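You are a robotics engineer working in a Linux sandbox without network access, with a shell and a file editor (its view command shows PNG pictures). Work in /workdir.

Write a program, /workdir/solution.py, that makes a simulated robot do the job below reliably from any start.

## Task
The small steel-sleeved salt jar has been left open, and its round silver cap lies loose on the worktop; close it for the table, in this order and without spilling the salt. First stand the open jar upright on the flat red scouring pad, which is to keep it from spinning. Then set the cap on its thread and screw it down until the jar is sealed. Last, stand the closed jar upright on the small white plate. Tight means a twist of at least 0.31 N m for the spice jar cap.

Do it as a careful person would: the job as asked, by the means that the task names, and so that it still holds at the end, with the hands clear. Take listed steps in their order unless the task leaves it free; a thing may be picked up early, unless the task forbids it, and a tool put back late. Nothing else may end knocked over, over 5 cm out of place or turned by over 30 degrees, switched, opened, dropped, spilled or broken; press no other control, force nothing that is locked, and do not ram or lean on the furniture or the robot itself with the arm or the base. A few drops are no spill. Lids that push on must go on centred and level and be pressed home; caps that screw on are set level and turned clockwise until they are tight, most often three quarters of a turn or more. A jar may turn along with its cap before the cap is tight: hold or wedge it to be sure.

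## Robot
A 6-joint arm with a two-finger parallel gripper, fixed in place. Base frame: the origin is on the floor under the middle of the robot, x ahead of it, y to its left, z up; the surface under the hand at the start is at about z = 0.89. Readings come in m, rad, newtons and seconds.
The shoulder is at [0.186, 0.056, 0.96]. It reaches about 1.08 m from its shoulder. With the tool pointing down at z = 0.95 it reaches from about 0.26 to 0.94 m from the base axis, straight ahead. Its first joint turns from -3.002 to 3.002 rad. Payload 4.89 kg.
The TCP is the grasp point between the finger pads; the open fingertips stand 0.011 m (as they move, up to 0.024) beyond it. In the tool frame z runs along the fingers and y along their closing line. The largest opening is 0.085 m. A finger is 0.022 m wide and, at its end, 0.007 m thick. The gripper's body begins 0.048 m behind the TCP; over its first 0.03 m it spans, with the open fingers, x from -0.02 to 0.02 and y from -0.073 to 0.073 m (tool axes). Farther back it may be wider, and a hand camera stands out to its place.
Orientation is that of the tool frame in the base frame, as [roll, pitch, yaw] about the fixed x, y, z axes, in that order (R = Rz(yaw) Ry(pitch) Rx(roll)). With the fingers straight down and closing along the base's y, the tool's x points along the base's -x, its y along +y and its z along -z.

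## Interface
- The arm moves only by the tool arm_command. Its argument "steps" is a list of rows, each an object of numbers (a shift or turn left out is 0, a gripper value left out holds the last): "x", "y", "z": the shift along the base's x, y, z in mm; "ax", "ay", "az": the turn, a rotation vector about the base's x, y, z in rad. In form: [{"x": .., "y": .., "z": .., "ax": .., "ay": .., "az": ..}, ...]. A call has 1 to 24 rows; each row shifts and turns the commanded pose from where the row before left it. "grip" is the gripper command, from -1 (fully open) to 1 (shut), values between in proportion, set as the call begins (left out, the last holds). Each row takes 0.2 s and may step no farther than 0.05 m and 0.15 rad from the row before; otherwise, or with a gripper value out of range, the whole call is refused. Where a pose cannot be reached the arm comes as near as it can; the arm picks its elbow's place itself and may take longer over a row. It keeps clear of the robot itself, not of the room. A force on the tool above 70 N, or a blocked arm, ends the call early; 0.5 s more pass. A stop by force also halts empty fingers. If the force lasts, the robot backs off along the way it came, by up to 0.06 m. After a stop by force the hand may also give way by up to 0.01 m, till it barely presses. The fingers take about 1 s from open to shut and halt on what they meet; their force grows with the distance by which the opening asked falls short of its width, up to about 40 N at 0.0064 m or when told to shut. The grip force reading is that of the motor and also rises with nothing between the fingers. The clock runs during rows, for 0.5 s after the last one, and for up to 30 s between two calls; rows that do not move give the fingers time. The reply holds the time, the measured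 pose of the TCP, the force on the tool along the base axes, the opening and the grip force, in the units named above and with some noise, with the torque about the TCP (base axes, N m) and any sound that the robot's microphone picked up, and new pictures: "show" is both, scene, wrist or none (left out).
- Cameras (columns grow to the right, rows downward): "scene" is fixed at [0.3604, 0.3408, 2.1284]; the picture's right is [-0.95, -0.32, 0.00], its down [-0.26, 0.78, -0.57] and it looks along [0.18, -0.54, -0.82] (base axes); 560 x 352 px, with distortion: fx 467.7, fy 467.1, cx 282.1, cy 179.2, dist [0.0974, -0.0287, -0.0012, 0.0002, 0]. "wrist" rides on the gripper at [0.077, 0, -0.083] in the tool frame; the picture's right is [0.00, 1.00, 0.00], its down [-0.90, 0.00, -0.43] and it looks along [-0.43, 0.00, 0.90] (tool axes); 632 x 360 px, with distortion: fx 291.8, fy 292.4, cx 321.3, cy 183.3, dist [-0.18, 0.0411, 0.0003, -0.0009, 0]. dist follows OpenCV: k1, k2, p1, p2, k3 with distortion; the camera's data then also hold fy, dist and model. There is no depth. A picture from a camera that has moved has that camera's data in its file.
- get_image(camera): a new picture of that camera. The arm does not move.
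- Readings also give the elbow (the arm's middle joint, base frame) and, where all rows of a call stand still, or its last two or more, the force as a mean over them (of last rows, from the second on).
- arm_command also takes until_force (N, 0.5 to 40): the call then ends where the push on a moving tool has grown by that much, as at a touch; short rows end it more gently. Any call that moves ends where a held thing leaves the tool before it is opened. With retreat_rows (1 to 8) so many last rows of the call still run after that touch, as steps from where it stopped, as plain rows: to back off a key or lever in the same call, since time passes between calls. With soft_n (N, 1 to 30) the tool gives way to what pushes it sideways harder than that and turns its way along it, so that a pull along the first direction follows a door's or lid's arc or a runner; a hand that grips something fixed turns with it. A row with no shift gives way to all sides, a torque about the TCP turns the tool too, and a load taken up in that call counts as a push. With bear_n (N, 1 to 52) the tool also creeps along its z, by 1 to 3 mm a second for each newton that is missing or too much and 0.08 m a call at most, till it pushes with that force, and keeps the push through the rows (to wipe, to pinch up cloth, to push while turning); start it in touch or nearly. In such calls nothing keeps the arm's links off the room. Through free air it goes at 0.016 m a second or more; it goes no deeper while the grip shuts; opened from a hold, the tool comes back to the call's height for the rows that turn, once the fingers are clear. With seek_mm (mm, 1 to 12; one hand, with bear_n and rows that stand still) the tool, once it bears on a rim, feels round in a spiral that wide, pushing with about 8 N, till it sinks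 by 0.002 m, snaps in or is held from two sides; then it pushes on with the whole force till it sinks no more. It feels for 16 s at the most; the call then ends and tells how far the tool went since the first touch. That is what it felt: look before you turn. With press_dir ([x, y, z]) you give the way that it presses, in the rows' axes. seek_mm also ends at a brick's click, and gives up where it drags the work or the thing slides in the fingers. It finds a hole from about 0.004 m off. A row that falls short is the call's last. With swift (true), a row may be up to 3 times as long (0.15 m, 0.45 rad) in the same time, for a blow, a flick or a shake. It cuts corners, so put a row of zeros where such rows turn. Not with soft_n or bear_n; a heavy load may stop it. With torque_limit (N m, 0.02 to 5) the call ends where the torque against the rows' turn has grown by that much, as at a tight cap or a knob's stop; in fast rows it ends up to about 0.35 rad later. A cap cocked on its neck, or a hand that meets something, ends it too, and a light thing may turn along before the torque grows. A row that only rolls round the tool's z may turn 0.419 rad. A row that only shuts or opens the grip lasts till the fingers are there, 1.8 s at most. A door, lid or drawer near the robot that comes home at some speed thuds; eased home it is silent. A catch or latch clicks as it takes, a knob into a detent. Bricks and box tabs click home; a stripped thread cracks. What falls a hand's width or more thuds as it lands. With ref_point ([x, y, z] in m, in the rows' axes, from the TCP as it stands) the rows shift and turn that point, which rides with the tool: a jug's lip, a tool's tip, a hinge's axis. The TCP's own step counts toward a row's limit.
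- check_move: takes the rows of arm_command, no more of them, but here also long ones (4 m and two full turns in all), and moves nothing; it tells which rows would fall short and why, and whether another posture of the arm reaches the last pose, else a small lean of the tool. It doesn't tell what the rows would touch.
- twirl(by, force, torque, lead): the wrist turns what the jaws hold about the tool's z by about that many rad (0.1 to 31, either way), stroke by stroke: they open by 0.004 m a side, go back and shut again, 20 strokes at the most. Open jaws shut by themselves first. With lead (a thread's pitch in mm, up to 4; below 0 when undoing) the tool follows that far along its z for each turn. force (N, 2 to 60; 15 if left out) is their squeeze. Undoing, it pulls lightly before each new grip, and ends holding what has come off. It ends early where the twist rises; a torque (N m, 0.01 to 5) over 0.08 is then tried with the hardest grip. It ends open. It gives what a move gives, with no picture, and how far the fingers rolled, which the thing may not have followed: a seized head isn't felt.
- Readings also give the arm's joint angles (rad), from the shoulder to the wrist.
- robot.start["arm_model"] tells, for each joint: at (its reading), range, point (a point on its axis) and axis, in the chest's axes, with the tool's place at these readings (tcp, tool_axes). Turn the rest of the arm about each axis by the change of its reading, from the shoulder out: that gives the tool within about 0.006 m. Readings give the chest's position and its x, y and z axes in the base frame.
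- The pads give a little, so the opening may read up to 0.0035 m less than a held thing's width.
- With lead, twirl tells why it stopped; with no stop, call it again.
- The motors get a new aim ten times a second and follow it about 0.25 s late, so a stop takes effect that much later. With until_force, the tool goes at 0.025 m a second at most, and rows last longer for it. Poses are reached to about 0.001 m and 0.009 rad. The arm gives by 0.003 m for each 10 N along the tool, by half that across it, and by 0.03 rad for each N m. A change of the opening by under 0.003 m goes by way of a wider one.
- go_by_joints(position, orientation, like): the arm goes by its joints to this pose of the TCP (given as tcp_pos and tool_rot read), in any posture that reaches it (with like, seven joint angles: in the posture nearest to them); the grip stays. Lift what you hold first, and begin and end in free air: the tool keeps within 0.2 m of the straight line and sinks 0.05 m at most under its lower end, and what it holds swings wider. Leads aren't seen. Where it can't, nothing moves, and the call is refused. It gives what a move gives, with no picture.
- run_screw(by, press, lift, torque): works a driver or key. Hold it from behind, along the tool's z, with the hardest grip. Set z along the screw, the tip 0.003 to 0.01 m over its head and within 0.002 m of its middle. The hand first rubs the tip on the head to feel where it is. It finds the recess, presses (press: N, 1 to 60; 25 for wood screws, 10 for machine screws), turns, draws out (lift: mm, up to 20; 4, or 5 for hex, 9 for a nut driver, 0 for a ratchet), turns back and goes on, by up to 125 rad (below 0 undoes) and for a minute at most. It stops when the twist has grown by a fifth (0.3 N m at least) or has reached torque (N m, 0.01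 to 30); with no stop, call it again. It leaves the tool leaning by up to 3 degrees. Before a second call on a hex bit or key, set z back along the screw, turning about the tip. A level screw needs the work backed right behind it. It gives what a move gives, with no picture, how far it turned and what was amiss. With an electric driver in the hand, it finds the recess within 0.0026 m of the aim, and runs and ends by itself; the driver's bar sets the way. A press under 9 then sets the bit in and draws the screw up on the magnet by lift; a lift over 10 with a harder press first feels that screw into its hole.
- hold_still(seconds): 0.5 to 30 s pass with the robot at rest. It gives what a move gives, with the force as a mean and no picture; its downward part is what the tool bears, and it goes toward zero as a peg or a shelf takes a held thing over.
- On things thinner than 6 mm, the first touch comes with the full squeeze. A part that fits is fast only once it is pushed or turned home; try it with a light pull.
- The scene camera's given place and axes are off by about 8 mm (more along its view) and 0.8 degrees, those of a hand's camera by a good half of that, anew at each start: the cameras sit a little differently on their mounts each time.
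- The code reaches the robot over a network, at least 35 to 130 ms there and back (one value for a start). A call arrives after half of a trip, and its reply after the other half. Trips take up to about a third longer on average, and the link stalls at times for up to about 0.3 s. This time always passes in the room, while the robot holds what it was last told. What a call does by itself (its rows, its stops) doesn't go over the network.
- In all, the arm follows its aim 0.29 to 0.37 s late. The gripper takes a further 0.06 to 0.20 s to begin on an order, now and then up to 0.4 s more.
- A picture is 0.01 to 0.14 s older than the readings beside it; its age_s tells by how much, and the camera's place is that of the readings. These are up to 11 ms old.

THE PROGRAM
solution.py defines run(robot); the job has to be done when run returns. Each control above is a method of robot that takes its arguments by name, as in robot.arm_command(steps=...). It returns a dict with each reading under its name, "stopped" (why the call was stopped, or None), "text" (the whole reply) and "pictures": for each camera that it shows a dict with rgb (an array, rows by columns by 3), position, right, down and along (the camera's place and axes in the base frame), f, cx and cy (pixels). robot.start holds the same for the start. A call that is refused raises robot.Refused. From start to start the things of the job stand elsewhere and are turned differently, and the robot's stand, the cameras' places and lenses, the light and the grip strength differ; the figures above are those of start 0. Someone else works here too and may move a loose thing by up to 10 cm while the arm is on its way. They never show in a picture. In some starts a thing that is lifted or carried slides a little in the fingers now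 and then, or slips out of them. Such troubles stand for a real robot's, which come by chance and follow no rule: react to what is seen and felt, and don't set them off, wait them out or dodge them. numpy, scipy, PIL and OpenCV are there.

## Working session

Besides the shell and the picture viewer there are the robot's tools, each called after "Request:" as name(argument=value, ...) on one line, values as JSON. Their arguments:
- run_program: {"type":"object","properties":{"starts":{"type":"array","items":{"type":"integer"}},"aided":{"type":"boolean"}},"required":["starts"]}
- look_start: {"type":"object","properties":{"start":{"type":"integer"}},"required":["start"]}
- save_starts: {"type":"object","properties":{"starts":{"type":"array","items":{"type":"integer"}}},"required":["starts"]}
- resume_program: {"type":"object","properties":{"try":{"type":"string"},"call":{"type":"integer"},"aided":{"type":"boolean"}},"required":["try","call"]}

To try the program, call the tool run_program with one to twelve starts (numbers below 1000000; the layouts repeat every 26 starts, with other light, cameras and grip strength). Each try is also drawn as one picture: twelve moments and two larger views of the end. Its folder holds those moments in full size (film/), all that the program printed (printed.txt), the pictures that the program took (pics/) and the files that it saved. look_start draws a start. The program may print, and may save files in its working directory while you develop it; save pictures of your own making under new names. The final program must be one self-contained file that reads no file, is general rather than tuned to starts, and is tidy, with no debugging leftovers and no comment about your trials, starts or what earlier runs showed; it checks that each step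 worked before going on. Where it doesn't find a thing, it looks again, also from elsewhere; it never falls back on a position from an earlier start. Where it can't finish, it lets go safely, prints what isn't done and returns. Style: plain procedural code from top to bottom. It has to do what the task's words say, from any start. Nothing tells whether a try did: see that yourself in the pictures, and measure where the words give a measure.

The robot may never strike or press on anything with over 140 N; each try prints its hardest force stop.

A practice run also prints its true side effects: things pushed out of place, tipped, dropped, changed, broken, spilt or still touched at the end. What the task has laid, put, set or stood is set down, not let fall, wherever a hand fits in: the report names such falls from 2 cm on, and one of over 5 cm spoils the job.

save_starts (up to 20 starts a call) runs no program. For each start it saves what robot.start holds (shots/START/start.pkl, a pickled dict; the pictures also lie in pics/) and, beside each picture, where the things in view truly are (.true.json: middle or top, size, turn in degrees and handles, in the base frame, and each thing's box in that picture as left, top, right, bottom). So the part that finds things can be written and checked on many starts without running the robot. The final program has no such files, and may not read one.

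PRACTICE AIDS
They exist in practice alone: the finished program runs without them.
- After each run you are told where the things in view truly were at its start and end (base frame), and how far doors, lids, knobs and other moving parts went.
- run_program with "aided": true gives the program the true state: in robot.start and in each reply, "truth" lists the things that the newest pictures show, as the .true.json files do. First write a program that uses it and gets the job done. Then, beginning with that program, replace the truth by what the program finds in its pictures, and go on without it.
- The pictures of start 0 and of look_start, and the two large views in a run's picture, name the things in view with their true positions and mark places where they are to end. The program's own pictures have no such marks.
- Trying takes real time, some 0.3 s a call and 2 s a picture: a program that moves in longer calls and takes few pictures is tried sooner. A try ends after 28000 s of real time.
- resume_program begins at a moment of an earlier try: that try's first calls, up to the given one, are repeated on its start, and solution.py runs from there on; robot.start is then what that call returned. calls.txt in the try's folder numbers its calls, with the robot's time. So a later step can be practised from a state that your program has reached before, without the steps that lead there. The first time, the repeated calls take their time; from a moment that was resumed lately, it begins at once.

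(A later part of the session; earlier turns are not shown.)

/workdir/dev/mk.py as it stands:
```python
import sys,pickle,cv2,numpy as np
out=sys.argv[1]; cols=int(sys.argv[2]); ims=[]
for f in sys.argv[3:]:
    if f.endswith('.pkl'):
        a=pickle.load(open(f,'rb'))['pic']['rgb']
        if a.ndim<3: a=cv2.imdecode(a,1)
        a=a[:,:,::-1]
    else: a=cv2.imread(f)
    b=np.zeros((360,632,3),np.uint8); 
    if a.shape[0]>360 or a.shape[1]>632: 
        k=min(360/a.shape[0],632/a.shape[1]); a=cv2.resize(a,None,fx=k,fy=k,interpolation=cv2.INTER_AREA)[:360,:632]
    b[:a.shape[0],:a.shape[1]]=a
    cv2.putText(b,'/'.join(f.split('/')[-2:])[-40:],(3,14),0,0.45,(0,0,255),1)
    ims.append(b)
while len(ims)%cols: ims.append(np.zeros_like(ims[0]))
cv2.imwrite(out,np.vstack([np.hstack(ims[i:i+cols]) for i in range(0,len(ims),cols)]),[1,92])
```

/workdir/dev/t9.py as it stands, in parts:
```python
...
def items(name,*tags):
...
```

```bash
cd /workdir && ls runs/014_start0 | head -60; cat runs/014_start0/log.txt | cut -c1-190
```

```text
01_find_worktop.pkl
02_clues.pkl
03_look_towards.pkl
04_calibrate.pkl
05_calibrate.pkl
06_calibrate.pkl
07_calibrate.pkl
08_look_towards.pkl
09_sight_jar.pkl
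10_take_jar.pkl
11_take_jar.pkl
12_take_jar.pkl
13_carry.pkl
14_carry.pkl
15_carry.pkl
16_carry.pkl
17_carry.pkl
18_stand_jar.pkl
19_clues.pkl
20_look_towards.pkl
21_take_cap.pkl
22_take_cap.pkl
23_bring_cap.pkl
24_tighten.pkl
25_clues.pkl
26_look_towards.pkl
27_look_towards.pkl
28_look_towards.pkl
29_sight_jar.pkl
30_take_jar.pkl
31_take_jar.pkl
32_take_jar.pkl
33_carry.pkl
34_carry.pkl
35_carry.pkl
36_carry.pkl
37_carry.pkl
38_carry.pkl
39_stand_jar.pkl
calls.txt
film
film.png
log.txt
pics
printed.txt
solution.py
2.9 find_worktop.m n11 | 0.4307 0.0004 1.1894 | -0.000 1.571 | F -0.1 -0.5 -0.2 Tz -0.04 w 0.0854 g 0.1 q7 -0.368 
    T jar 0.947 -0.090 0.938 13.0 0
    T pad 0.709 -0.354 0.895 23.0 0
    T plate 0.442 -0.584 0.900 27.0 0
    T cap 0.590 -0.130 0.897 -90.0 0
  pic 1 find_worktop wrist
     find_front_edge  0.0000 0.3450 
  pic 2 clues scene
     find_pad  0.7118 -0.3582 0.3491 
5.8 look_towards.m n8 | 0.5148 -0.2502 1.1204 | -0.504 1.098 | F 0.1 0.1 -0.3 Tz 0.0 w 0.0854 g 0.1 q7 -0.297 
  pic 3 look_towards wrist
     find_pad  0.7098 -0.3522 0.4363 
  pic 4 calibrate wrist
9.4 calibrate.m n13 | 0.6610 -0.3665 1.0799 | 0.781 1.571 | F 0.1 -0.2 -0.1 Tz 0.01 w 0.0854 g 0.1 q7 -1.52 
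  pic 5 calibrate wrist
12.6 calibrate.m n12 | 0.6846 -0.3565 0.9995 | -0.517 1.572 | F -0.8 0.7 -0.3 Tz -0.02 w 0.0854 g 0.0 q7 -0.188 
    T pcorn 0.983 -0.183 0.938 -90.0 0
  pic 6 calibrate wrist
16.2 calibrate.m n14 | 0.6836 -0.3350 1.0800 | -2.021 1.566 | F 0.2 0.2 0.5 Tz -0.01 w 0.0854 g 0.1 q7 1.339 
  pic 7 calibrate wrist
     find_pad  0.7098 -0.3522 0.4363 
     find_pad  0.7098 -0.3522 0.4363 
     find_pad  0.7098 -0.3522 0.4363 
     find_pad  0.7098 -0.3522 0.4363 
21.3 look_towards.m n19 | 0.5787 0.0003 1.1193 | -0.004 1.016 | F -1.0 0.3 -0.8 Tz -0.04 w 0.0854 g 0.1 q7 -0.295 
  pic 8 look_towards wrist
     find JAR 0.9513 -0.0900 0.8900 fit 0.68
23.7 sight_jar.m n6 | 0.7324 -0.0679 1.0605 | -0.103 0.871 | F -0.9 -0.5 -0.4 Tz 0.01 w 0.0854 g 0.0 q7 -0.199 
  pic 9 sight_jar wrist
     find JAR 0.9486 -0.0900 0.8900 fit 0.70
     clear_heading  -0.1882 
25.2 take_jar.g n1 | 0.7323 -0.0678 1.0605 | -0.103 0.871 | F 0.2 -1.0 -0.3 Tz 0.03 w 0.0613 g 0.1 q7 -0.199 
26.9 take_jar.m n5 | 0.8492 -0.0713 1.0116 | -0.182 0.737 | F 0.9 -0.3 0.5 Tz 0.01 w 0.0613 g 0.0 q7 -0.066 
  pic 10 take_jar wrist
     find JAR 0.9464 -0.0910 0.8900 fit 0.69
28.6 take_jar.m n4 | 0.8979 -0.0809 0.9672 | -0.189 0.732 | F -0.4 0.7 -0.4 Tz -0.04 w 0.0613 g 0.0 q7 -0.058 
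  pic 11 take_jar wrist
     find JAR 0.9458 -0.0903 0.8900 fit 0.57
31.0 take_jar.m n5 | 0.9382 -0.0901 0.9645 | -0.189 0.732 | F 0.4 -0.3 -1.0 Tz 0.02 w 0.0613 g 0.0 q7 -0.056 
  pic 12 take_jar wrist
     find JAR 0.9454 -0.0901 0.8900 fit 0.61
33.6 take_jar.g n1 | 0.9382 -0.0901 0.9647 | -0.191 0.732 | F -0.4 0.2 0.0 Tz -0.01 w 0.0481 g 39.5 q7 -0.056 
35.0 carry.m n4 | 0.9387 -0.0900 0.9786 | -0.189 0.732 | F 0.7 0.6 -2.1 Tz -0.05 w 0.0481 g 39.2 q7 -0.056 
36.5 carry.m n4 | 0.8891 -0.0806 0.9873 | -0.190 0.737 | F -0.1 0.3 -1.5 Tz 0.0 w 0.0481 g 39.4 q7 -0.056 
37.5 carry.m n2 | 0.8894 -0.0803 0.9898 | -0.189 0.733 | F 0.4 -0.6 -1.7 Tz -0.02 w 0.0481 g 38.9 q7 -0.059 
    T jar 0.898 -0.082 0.963 13.0 0
  pic 13 carry wrist
     find_held JAR 0.0087 -0.0000 -0.0754 fit 0.65
     find_pad  None 
39.3 carry.m n4 | 0.8268 -0.0810 0.9912 | -0.106 0.730 | F -0.3 0.4 -1.2 Tz 0.01 w 0.0481 g 38.7 q7 -0.152 
    T jar 0.835 -0.082 0.964 18.0 0
  pic 14 carry wrist
     find_held JAR 0.0085 -0.0000 -0.0756 fit 0.66
     find_pad  None 
41.4 carry.m n6 | 0.7844 -0.1706 0.9916 | -0.231 0.730 | F 0.7 0.0 -0.7 Tz 0.0 w 0.0444 g 38.9 q7 -0.162 
    T jar 0.799 -0.173 0.939 27.0 2
  pic 15 carry wrist
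     find_held JAR -0.0004 -0.0000 -0.0910 fit 0.35
     find_pad  None 
43.6 carry.m n6 | 0.7460 -0.2625 1.0078 | -0.371 0.742 | F -0.1 -0.4 -2.3 Tz 0.02 w 0.0444 g 38.6 q7 -0.164 
    T jar 0.760 -0.267 0.955 19.0 1
  pic 16 carry wrist
     find_held JAR 0.0164 -0.0000 -0.1036 fit 0.51
     find_pad  0.7081 -0.3542 0.4052 
45.7 carry.m n6 | 0.6935 -0.3465 1.0197 | -0.499 0.728 | F -0.1 -0.1 -1.3 Tz -0.02 w 0.0444 g 38.9 q7 -0.171 
    T jar 0.707 -0.353 0.967 12.0 2
  pic 17 carry wrist
     find_held JAR 0.0213 -0.0000 -0.1064 fit 0.54
     find_pad  0.7081 -0.3542 0.4052 
47.1 set_down.m n2 | 0.6936 -0.3465 1.0134 | -0.498 0.735 | F -0.1 -0.1 -2.3 Tz -0.01 w 0.0444 g 39.6 q7 -0.168 
49.9 set_down.t n14 | 0.6937 -0.3458 1.0004 | -0.497 0.733 | F -0.3 -0.6 -1.1 Tz -0.01 w 0.0444 g 39.0 q7 -0.168 stopped in row 11: the force on the tool changed by as much as was ask
51.1 back_off.g n1 | 0.6939 -0.3467 1.0003 | -0.497 0.733 | F 0.0 -0.8 0.5 Tz -0.02 w 0.0661 g 0.1 q7 -0.169 
52.4 back_off.m n3 | 0.6420 -0.3179 1.0200 | -0.491 0.735 | F 0.4 -0.1 -0.6 Tz -0.01 w 0.0661 g 0.0 q7 -0.201 
53.6 back_off.m n3 | 0.5886 -0.2898 1.0297 | -0.491 0.735 | F 0.3 0.4 0.2 Tz 0.05 w 0.0661 g 0.1 q7 -0.232 
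    T jar 0.708 -0.350 0.947 12.0 0
    T pad 0.708 -0.354 0.894 23.0 0
  pic 18 stand_jar wrist
     find_pad  0.7081 -0.3542 0.4052 
     find JAR 0.7055 -0.3491 0.8990 fit 0.72
  pic 19 clues scene
     find CAP 0.5911 -0.1271 0.8900 fit 0.55
55.5 rise.m n2 | 0.5888 -0.2891 1.0606 | -0.491 0.730 | F -0.6 0.4 0.2 Tz -0.01 w 0.0661 g 0.0 q7 -0.227 
57.9 look_towards.m n9 | 0.5642 -0.1217 1.1191 | -0.238 1.538 | F 0.3 0.1 0.1 Tz 0.0 w 0.0661 g 0.0 q7 -0.264 
  pic 20 look_towards wrist
     find CAP 0.5885 -0.1301 0.8900 fit 0.61
59.0 take_cap.g n1 | 0.5644 -0.1219 1.1190 | -0.238 1.538 | F -0.3 -0.3 0.2 Tz 0.02 w 0.0661 g 0.1 q7 -0.264 
63.1 take_cap.m n17 | 0.5889 -0.1286 1.0507 | 1.573 1.571 | F -0.2 0.2 0.4 Tz -0.02 w 0.0661 g 0.1 q7 -2.061 
  pic 21 take_cap wrist
     find CAP 0.5896 -0.1292 0.8900 fit 0.64
64.9 take_cap.m n4 | 0.5897 -0.1291 0.9549 | 1.573 1.575 | F 0.0 0.1 0.2 Tz 0.0 w 0.0661 g 0.1 q7 -2.058 
  pic 22 take_cap wrist
     find CAP 0.5897 -0.1303 0.8900 fit 0.70
66.9 take_cap.m n4 | 0.5892 -0.1305 0.9141 | 1.573 1.575 | F -0.8 0.2 0.2 Tz -0.02 w 0.0661 g 0.1 q7 -2.059 
69.0 take_cap.g n1 | 0.5892 -0.1304 0.9143 | 1.573 1.568 | F -0.1 0.7 0.7 Tz 0.01 w 0.0502 g 38.6 q7 -2.061 
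70.2 bring_cap.m n3 | 0.5894 -0.1310 0.9346 | 1.571 1.573 | F -0.6 -0.4 0.4 Tz -0.01 w 0.0502 g 38.4 q7 -2.063 
71.7 bring_cap.m n4 | 0.6255 -0.1984 0.9347 | 1.573 1.569 | F 0.1 -0.3 -0.6 Tz 0.0 w 0.0502 g 38.8 q7 -2.135 
73.5 bring_cap.m n5 | 0.6256 -0.1997 1.0348 | 1.573 1.573 | F -0.1 0.4 0.1 Tz -0.01 w 0.0502 g 38.8 q7 -2.136 
75.2 bring_cap.m n5 | 0.7051 -0.2976 1.0345 | 1.573 1.565 | F 0.3 -0.8 -0.6 Tz 0.0 w 0.0502 g 38.8 q7 -2.196 
    T cap 0.705 -0.297 1.018 -90.0 0
  pic 23 bring_cap wrist
     find MOUTH 0.7075 -0.3504 0.8990 fit 0.85
     find_held CAP -0.0001 -0.0000 -0.0248 fit 0.67
77.4 bring_cap.m n4 | 0.7075 -0.3504 1.0348 | 1.564 1.576 | F 0.2 0.2 -0.3 Tz -0.01 w 0.0502 g 38.1 q7 -2.243 
78.4 bring_cap.m n2 | 0.7077 -0.3503 1.0304 | 1.573 1.567 | F -0.2 -0.6 0.4 Tz 0.0 w 0.0502 g 39.2 q7 -2.251 
80.8 start_thread.t n14 | 0.7082 -0.3499 1.0218 | 1.573 1.567 | F 0.1 -0.1 0.5 Tz -0.03 w 0.0502 g 39.0 q7 -2.251 stopped in row 9: the force on the tool changed by as much as was aske
86.3 start_thread n24 | 0.7081 -0.3502 1.0188 | -1.527 1.567 | F -1.1 0.2 7.4 Tz 0.04 w 0.0502 g 39.1 q7 0.848 
88.0 start_thread.g n1 | 0.7080 -0.3502 1.0188 | -1.527 1.569 | F 0.1 1.1 0.5 Tz 0.0 w 0.066 g 0.0 q7 0.85 
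89.2 tighten.m n3 | 0.7071 -0.3505 1.0502 | -1.527 1.569 | F 0.7 0.3 -0.1 Tz 0.01 w 0.066 g 0.1 q7 0.848 
90.3 tighten.m n2 | 0.7083 -0.3504 1.0538 | -1.529 1.573 | F 0.0 -0.2 0.7 Tz -0.03 w 0.066 g 0.0 q7 0.85 
95.8 tighten.m n24 | 0.7091 -0.3502 1.0540 | 1.271 1.571 | F 0.7 0.3 0.0 Tz 0.0 w 0.066 g 0.0 q7 -1.948 
96.6 tighten.m n1 | 0.7091 -0.3502 1.0540 | 1.269 1.571 | F -0.5 -0.3 0.1 Tz -0.01 w 0.066 g 0.1 q7 -1.946 
    T jar 0.708 -0.350 0.947 6.0 0
    T pad 0.709 -0.355 0.894 23.0 0
    T cap 0.708 -0.350 1.004 92.0 0
  pic 24 tighten wrist
     find CAP 0.7077 -0.3508 0.9960 fit 0.75
98.8 tighten.g n1 | 0.7091 -0.3502 1.0540 | 1.269 1.571 | F 1.1 0.4 0.0 Tz -0.03 w 0.0302 g 0.0 q7 -1.946 
100.0 tighten.m n3 | 0.7080 -0.3502 1.0412 | 1.269 1.571 | F 0.1 0.4 0.9 Tz -0.01 w 0.0302 g 0.0 q7 -1.946 
102.1 tighten.t n12 | 0.7074 -0.3502 1.0340 | 1.269 1.571 | F 0.1 0.0 0.7 Tz 0.02 w 0.0302 g 0.1 q7 -1.948 stopped in row 8: the force on the tool changed by as much as was aske
103.8 press_and_turn n5 | 0.7069 -0.3504 1.0323 | 1.270 1.574 | F -2.6 2.2 42.9 Tz 0.02 w 0.0318 g 6.1 q7 -1.948 
107.8 press_and_turn n24 | 0.7100 -0.3509 1.0321 | -0.226 1.562 | F 0.0 1.4 4.1 Tz -0.01 w 0.0292 g 0.6 q7 -0.454 stopped in row 16: the torque grew by the amount asked; the commanded 
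109.4 press_and_turn n5 | 0.7102 -0.3504 1.0315 | -0.227 1.553 | F -1.6 2.0 44.3 Tz -0.04 w 0.0309 g 6.8 q7 -0.45 
110.4 press_and_turn n8 | 0.7112 -0.3515 1.0320 | -0.241 1.558 | F -0.8 0.7 3.8 Tz 0.02 w 0.0292 g 0.7 q7 -0.436 stopped in row 3: the torque grew by the amount asked; the commanded p
112.3 tighten n3 | 0.7112 -0.3514 1.0662 | -0.243 1.555 | F 0.4 1.1 0.4 Tz 0.01 w 0.0298 g 0.1 q7 -0.435 
113.8 tighten.g n1 | 0.7113 -0.3514 1.0662 | -0.243 1.555 | F -0.4 -0.8 -0.4 Tz 0.02 w 0.0661 g 0.0 q7 -0.435 
    T jar 0.710 -0.353 0.947 4.0 0
    T pad 0.710 -0.356 0.894 23.0 0
    T cap 0.710 -0.353 1.003 4.0 0
  pic 25 clues scene
     find PLATE None fit 0.32
117.3 look_towards.m n11 | 0.5793 0.0006 1.1202 | 0.001 1.524 | F -0.7 0.6 -0.1 Tz -0.04 w 0.0661 g 0.1 q7 -0.267 
  pic 26 look_towards wrist
     find PLATE None fit 0.33
120.6 look_towards.m n8 | 0.5165 -0.2506 1.1204 | -0.500 1.531 | F 0.6 0.1 -0.1 Tz 0.02 w 0.0661 g 0.1 q7 -0.267 
  pic 27 look_towards wrist
     find PLATE 0.4417 -0.5833 0.8900 fit 0.62
123.8 look_towards.m n8 | 0.3451 -0.4354 1.1198 | -0.992 1.176 | F 0.1 0.5 0.2 Tz -0.03 w 0.0661 g 0.0 q7 -0.295 
  pic 28 look_towards wrist
     find PLATE 0.4401 -0.5838 0.8900 fit 0.66
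126.2 sight_jar.m n8 | 0.5187 -0.2457 1.0614 | -0.494 0.874 | F 0.1 0.8 0.2 Tz 0.0 w 0.0661 g 0.1 q7 -0.291 
  pic 29 sight_jar wrist
     find JAR 0.7081 -0.3537 0.8990 fit 0.70
     clear_heading  -0.8486 
128.3 take_jar.g n1 | 0.5186 -0.2459 1.0614 | -0.494 0.875 | F 0.6 -0.6 0.0 Tz 0.01 w 0.0609 g 0.1 q7 -0.291 
130.0 take_jar.m n5 | 0.6426 -0.2788 1.0202 | -0.851 0.730 | F -0.2 -0.2 0.1 Tz -0.01 w 0.0609 g 0.0 q7 0.183 
  pic 30 take_jar wrist
     find JAR 0.7101 -0.3536 0.8990 fit 0.79
131.7 take_jar.m n4 | 0.6763 -0.3165 0.9770 | -0.841 0.733 | F -0.2 -0.4 0.5 Tz -0.04 w 0.0609 g 0.1 q7 0.157 
  pic 31 take_jar wrist
     find JAR 0.7093 -0.3527 0.8990 fit 0.73
133.7 take_jar.m n5 | 0.7041 -0.3464 0.9723 | -0.850 0.733 | F -0.1 0.3 0.7 Tz -0.05 w 0.0609 g 0.0 q7 0.154 
  pic 32 take_jar wrist
     find JAR 0.7089 -0.3524 0.8990 fit 0.81
136.3 take_jar.g n1 | 0.7040 -0.3461 0.9716 | -0.851 0.733 | F 0.9 -0.4 0.7 Tz 0.03 w 0.0486 g 38.7 q7 0.155 
137.8 carry.m n4 | 0.7042 -0.3468 0.9860 | -0.850 0.733 | F -0.8 -0.5 -1.6 Tz -0.01 w 0.0486 g 38.8 q7 0.154 
139.0 carry.m n3 | 0.7043 -0.3463 0.9965 | -0.851 0.733 | F 0.4 0.1 -1.4 Tz 0.0 w 0.0486 g 38.7 q7 0.155 
    T jar 0.710 -0.353 0.971 4.0 0
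    T pad 0.710 -0.356 0.895 23.0 0
    T cap 0.710 -0.353 1.027 4.0 0
  pic 33 carry wrist
     find_held JAR 0.0078 0.0000 -0.0738 fit 0.60
     find PLATE None fit 0.21
141.2 carry.m n7 | 0.6141 -0.4257 0.9973 | -0.658 0.732 | F -0.4 0.7 -1.3 Tz 0.0 w 0.0486 g 38.3 q7 -0.171 
    T jar 0.622 -0.431 0.972 15.0 0
    T cap 0.621 -0.432 1.027 15.0 0
  pic 34 carry wrist
     find_held JAR 0.0090 0.0000 -0.0742 fit 0.59
     find PLATE None fit 0.33
143.5 carry.m n7 | 0.5240 -0.5012 0.9979 | -0.823 0.736 | F 1.0 0.3 -1.0 Tz -0.04 w 0.0486 g 39.0 q7 -0.183 
    T jar 0.530 -0.508 0.972 5.0 0
    T cap 0.530 -0.508 1.028 5.0 0
  pic 35 carry wrist
     find_held JAR 0.0078 -0.0000 -0.0738 fit 0.61
     find PLATE 0.4405 -0.5812 0.8900 fit 0.44
145.9 carry.m n7 | 0.4370 -0.5747 0.9981 | -0.988 0.735 | F -0.2 0.0 -2.0 Tz 0.04 w 0.0486 g 39.2 q7 -0.183 
    T jar 0.442 -0.582 0.972 -4.0 0
    T cap 0.442 -0.583 1.028 -4.0 0
  pic 36 carry wrist
     find_held JAR 0.0176 -0.0000 -0.0784 fit 0.58
     find PLATE 0.4407 -0.5810 0.8900 fit 0.42
147.3 carry.m n2 | 0.4311 -0.5663 1.0023 | -0.996 0.735 | F 0.0 0.1 -1.6 Tz 0.0 w 0.0486 g 38.7 q7 -0.18 
    T jar 0.436 -0.574 0.977 -5.0 0
    T cap 0.436 -0.574 1.033 -5.0 0
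  pic 37 carry wrist
     find_held JAR 0.0080 -0.0000 -0.0738 fit 0.58
     find PLATE None fit 0.37
148.7 carry.m n2 | 0.4361 -0.5740 0.9985 | -0.987 0.735 | F 0.4 -0.4 -1.8 Tz 0.01 w 0.0486 g 38.5 q7 -0.185 
    T jar 0.441 -0.582 0.973 -4.0 0
    T cap 0.441 -0.582 1.029 -4.0 0
  pic 38 carry wrist
     find_held JAR 0.0078 -0.0000 -0.0738 fit 0.55
     find PLATE 0.4410 -0.5810 0.8900 fit 0.42
150.7 set_down.m n4 | 0.4352 -0.5745 0.9778 | -0.988 0.728 | F -0.5 -0.1 -1.0 Tz 0.01 w 0.0486 g 39.3 q7 -0.187 
152.9 set_down.t n14 | 0.4361 -0.5739 0.9694 | -0.987 0.726 | F 0.0 1.1 -0.9 Tz 0.02 w 0.0486 g 39.2 q7 -0.185 stopped in row 8: the force on the tool changed by as much as was aske
154.2 back_off.g n1 | 0.4361 -0.5739 0.9695 | -0.987 0.726 | F -0.2 0.6 -0.8 Tz 0.02 w 0.0657 g 0.0 q7 -0.185 
155.4 back_off.m n3 | 0.4027 -0.5242 0.9893 | -0.987 0.733 | F 0.4 -0.2 0.0 Tz 0.01 w 0.0657 g 0.0 q7 -0.208 
156.7 back_off.m n3 | 0.3705 -0.4742 1.0303 | -0.988 0.735 | F 0.0 -0.2 0.1 Tz 0.05 w 0.0657 g 0.1 q7 -0.246 
    T jar 0.441 -0.582 0.944 -4.0 0
    T cap 0.441 -0.582 1.000 -4.0 0
  pic 39 stand_jar wrist
     find PLATE 0.4410 -0.5834 0.8900 fit 0.52
     find JAR 0.4414 -0.5828 0.8960 fit 0.71
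158.1 rise.m n2 | 0.3701 -0.4736 1.0608 | -0.987 0.737 | F -0.1 -0.2 -0.3 Tz -0.03 w 0.0657 g 0.0 q7 -0.246 
mount -0.0010 -0.0038 0.0077 -0.0065 -0.0050 0.0078
```

View /workdir/runs/014_start0/film.png

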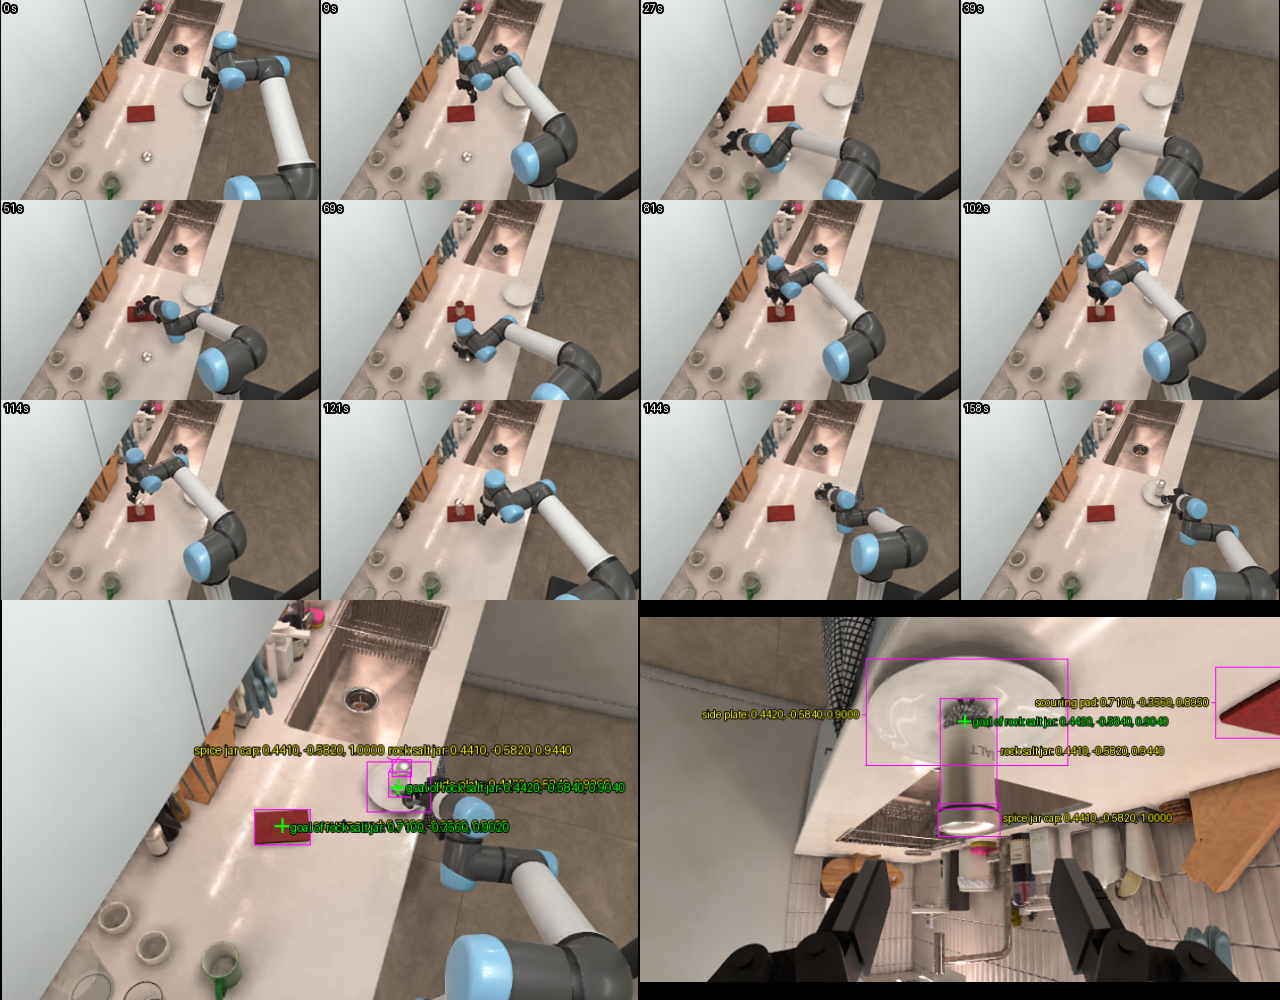

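```bash
cd /workdir && cat > dev/sum.py <<'EOF'
import sys,re,glob,numpy as np
def w(a): return (a+180)%360-180
for d in sorted(glob.glob(f'/workdir/runs/{sys.argv[1]}_start*'),key=lambda s:int(s.split('start')[-1])):
    L=open(d+'/log.txt').read().split('\n'); T={}; ev=[]; ang=None; prev=None; pics=0; fits={}
    for l in L:
        p=l.split()
        if not p: continue
        if p[0]=='T':
            v=[float(x) for x in p[2:7]]
            if p[1] in T and p[1] in('pad','plate','pcorn') and np.hypot(v[0]-T[p[1]][0],v[1]-T[p[1]][1])>0.006: ev.append(f'{p[1]} moved {1000*np.hypot(v[0]-T[p[1]][0],v[1]-T[p[1]][1]):.0f}mm@pic{pics+1}')
            if v[4]>4: ev.append(f'{p[1]} tilt {v[4]}@pic{pics+1}')
            T[p[1]]=v
        elif p[0]=='pic':
            pics=int(p[1]); tag=p[2]
            if 'cap' in T and 'jar' in T:
                rel=T['cap'][3]-T['jar'][3]
                if tag=='bring_cap': prev=rel; ang=0
                elif prev is not None:
                    dd=(prev-rel+20)%360-20; ang+=dd; prev=rel
        elif p[0] in('find','find_held'):
            k=(p[0][4:]+p[1]); f=float(p[-1]); none=p[2]=='None'
            fits.setdefault(k,[]).append(('x' if none else '')+f'{100*f:.0f}')
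            if p[0]=='find_held' and p[1]=='JAR' and float(p[4])<-0.082: ev.append(f'slid{-1000*float(p[4])-74:.0f}@pic{pics}')
        elif p[0][0].isdigit():
            t=p[0]
            s=l.split('q7')[1].split(None,1)
            if len(s)>1:
                s=s[1]
                if 'changed by as much' in s and 'heard' not in s: continue
                if 'torque grew' in s: ev.append('TQ'+re.search(r'row (\d+)',s).group(1)+(' heard' if 'heard' in s else '')); continue
                ev.append(f'[{t} {p[1]} {s[:60]}]')
    print(d.split('/')[-1],f't={t} pics={pics} ang={ang}',' '.join(ev))
    if len(sys.argv)>2: print('    ',' | '.join(k+' '+','.join(v) for k,v in fits.items()))
    pr=open(d+'/printed.txt').read().strip()
    if pr!='The jar is closed and stands on the plate.': print('    >>',pr[-600:])
EOF
python dev/sum.py 014 v; cat runs/014_start1/printed.txt; grep -A16 "pic .* tighten" runs/014_start1/log.txt | cut -c1-170; python dev/mk.py /tmp/a.jpg 2 runs/014_start0/{14,15,16,17}_carry.pkl
```

```text
014_start0 t=158.1 pics=39 ang=258.0 slid17@pic15 slid30@pic16 slid32@pic17 TQ16 TQ3
     JAR 68,70,69,57,61,72,70,79,73,81,71 | _heldJAR 65,66,35,51,54,60,59,61,58,58,55 | CAP 55,61,64,70,75 | MOUTH 85 | _heldCAP 67 | PLATE x32,x33,62,66,x21,x33,44,42,x37,42,52
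014_start1 t=153.8 pics=36 ang=259.0 TQ16 TQ3
     JAR 71,73,75,61,62,81,72,86,63,75,78 | _heldJAR 69,66,73,72,78,72,73,69,66 | CAP x44,62,66,68,70,75 | MOUTH 86 | _heldCAP 69 | PLATE 81,58,x30,x29,45,x41,56
The jar is closed and stands on the plate.
  pic 25 tighten wrist
     find CAP 0.5997 -0.2981 0.9960 fit 0.75
105.0 tighten.g n1 | 0.5994 -0.2971 1.0536 | 1.264 1.567 | F 0.3 0.4 -0.9 Tz 0.02 w 0.0296 g 0.0 q7 -1.988 
106.3 tighten.m n3 | 0.6001 -0.2981 1.0408 | 1.273 1.576 | F -0.6 0.5 0.6 Tz 0.01 w 0.0296 g 0.1 q7 -1.993 
108.4 tighten.t n12 | 0.5998 -0.2977 1.0343 | 1.273 1.576 | F 0.2 0.3 1.3 Tz -0.01 w 0.0296 g 0.1 q7 -1.993 stopped in row 7: the force on the tool changed by as much as 
110.0 press_and_turn n5 | 0.5997 -0.2982 1.0324 | 1.273 1.578 | F -2.9 2.5 44.7 Tz -0.02 w 0.0315 g 6.5 q7 -1.995 
114.1 press_and_turn n24 | 0.6010 -0.2997 1.0322 | -0.233 1.567 | F 0.7 0.6 5.1 Tz -0.01 w 0.0288 g 0.1 q7 -0.49 stopped in row 16: the torque grew by the amount asked; t
115.7 press_and_turn n5 | 0.6015 -0.2994 1.0313 | -0.234 1.562 | F -1.3 3.6 44.3 Tz 0.0 w 0.0307 g 6.7 q7 -0.487 
116.7 press_and_turn n8 | 0.6024 -0.2997 1.0319 | -0.243 1.564 | F -0.9 -0.6 7.7 Tz 0.02 w 0.0289 g 0.2 q7 -0.478 stopped in row 3: the torque grew by the amount asked; t
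118.6 tighten n3 | 0.6021 -0.2996 1.0668 | -0.247 1.564 | F 0.2 -0.1 -0.5 Tz 0.01 w 0.0299 g 0.1 q7 -0.476 
120.0 tighten.g n1 | 0.6021 -0.2996 1.0668 | -0.247 1.564 | F 0.3 -0.4 0.7 Tz 0.0 w 0.066 g 0.1 q7 -0.476 
    T jar 0.600 -0.299 0.947 67.0 0
    T cap 0.600 -0.299 1.003 164.0 0
  pic 26 clues scene
     find PLATE 0.4076 -0.5331 0.8900 fit 0.81
123.2 look_towards.m n9 | 0.3435 -0.4365 1.1212 | -0.995 1.297 | F 0.1 0.6 -0.6 Tz -0.02 w 0.066 g 0.1 q7 -0.29 
  pic 27 look_towards wrist
```

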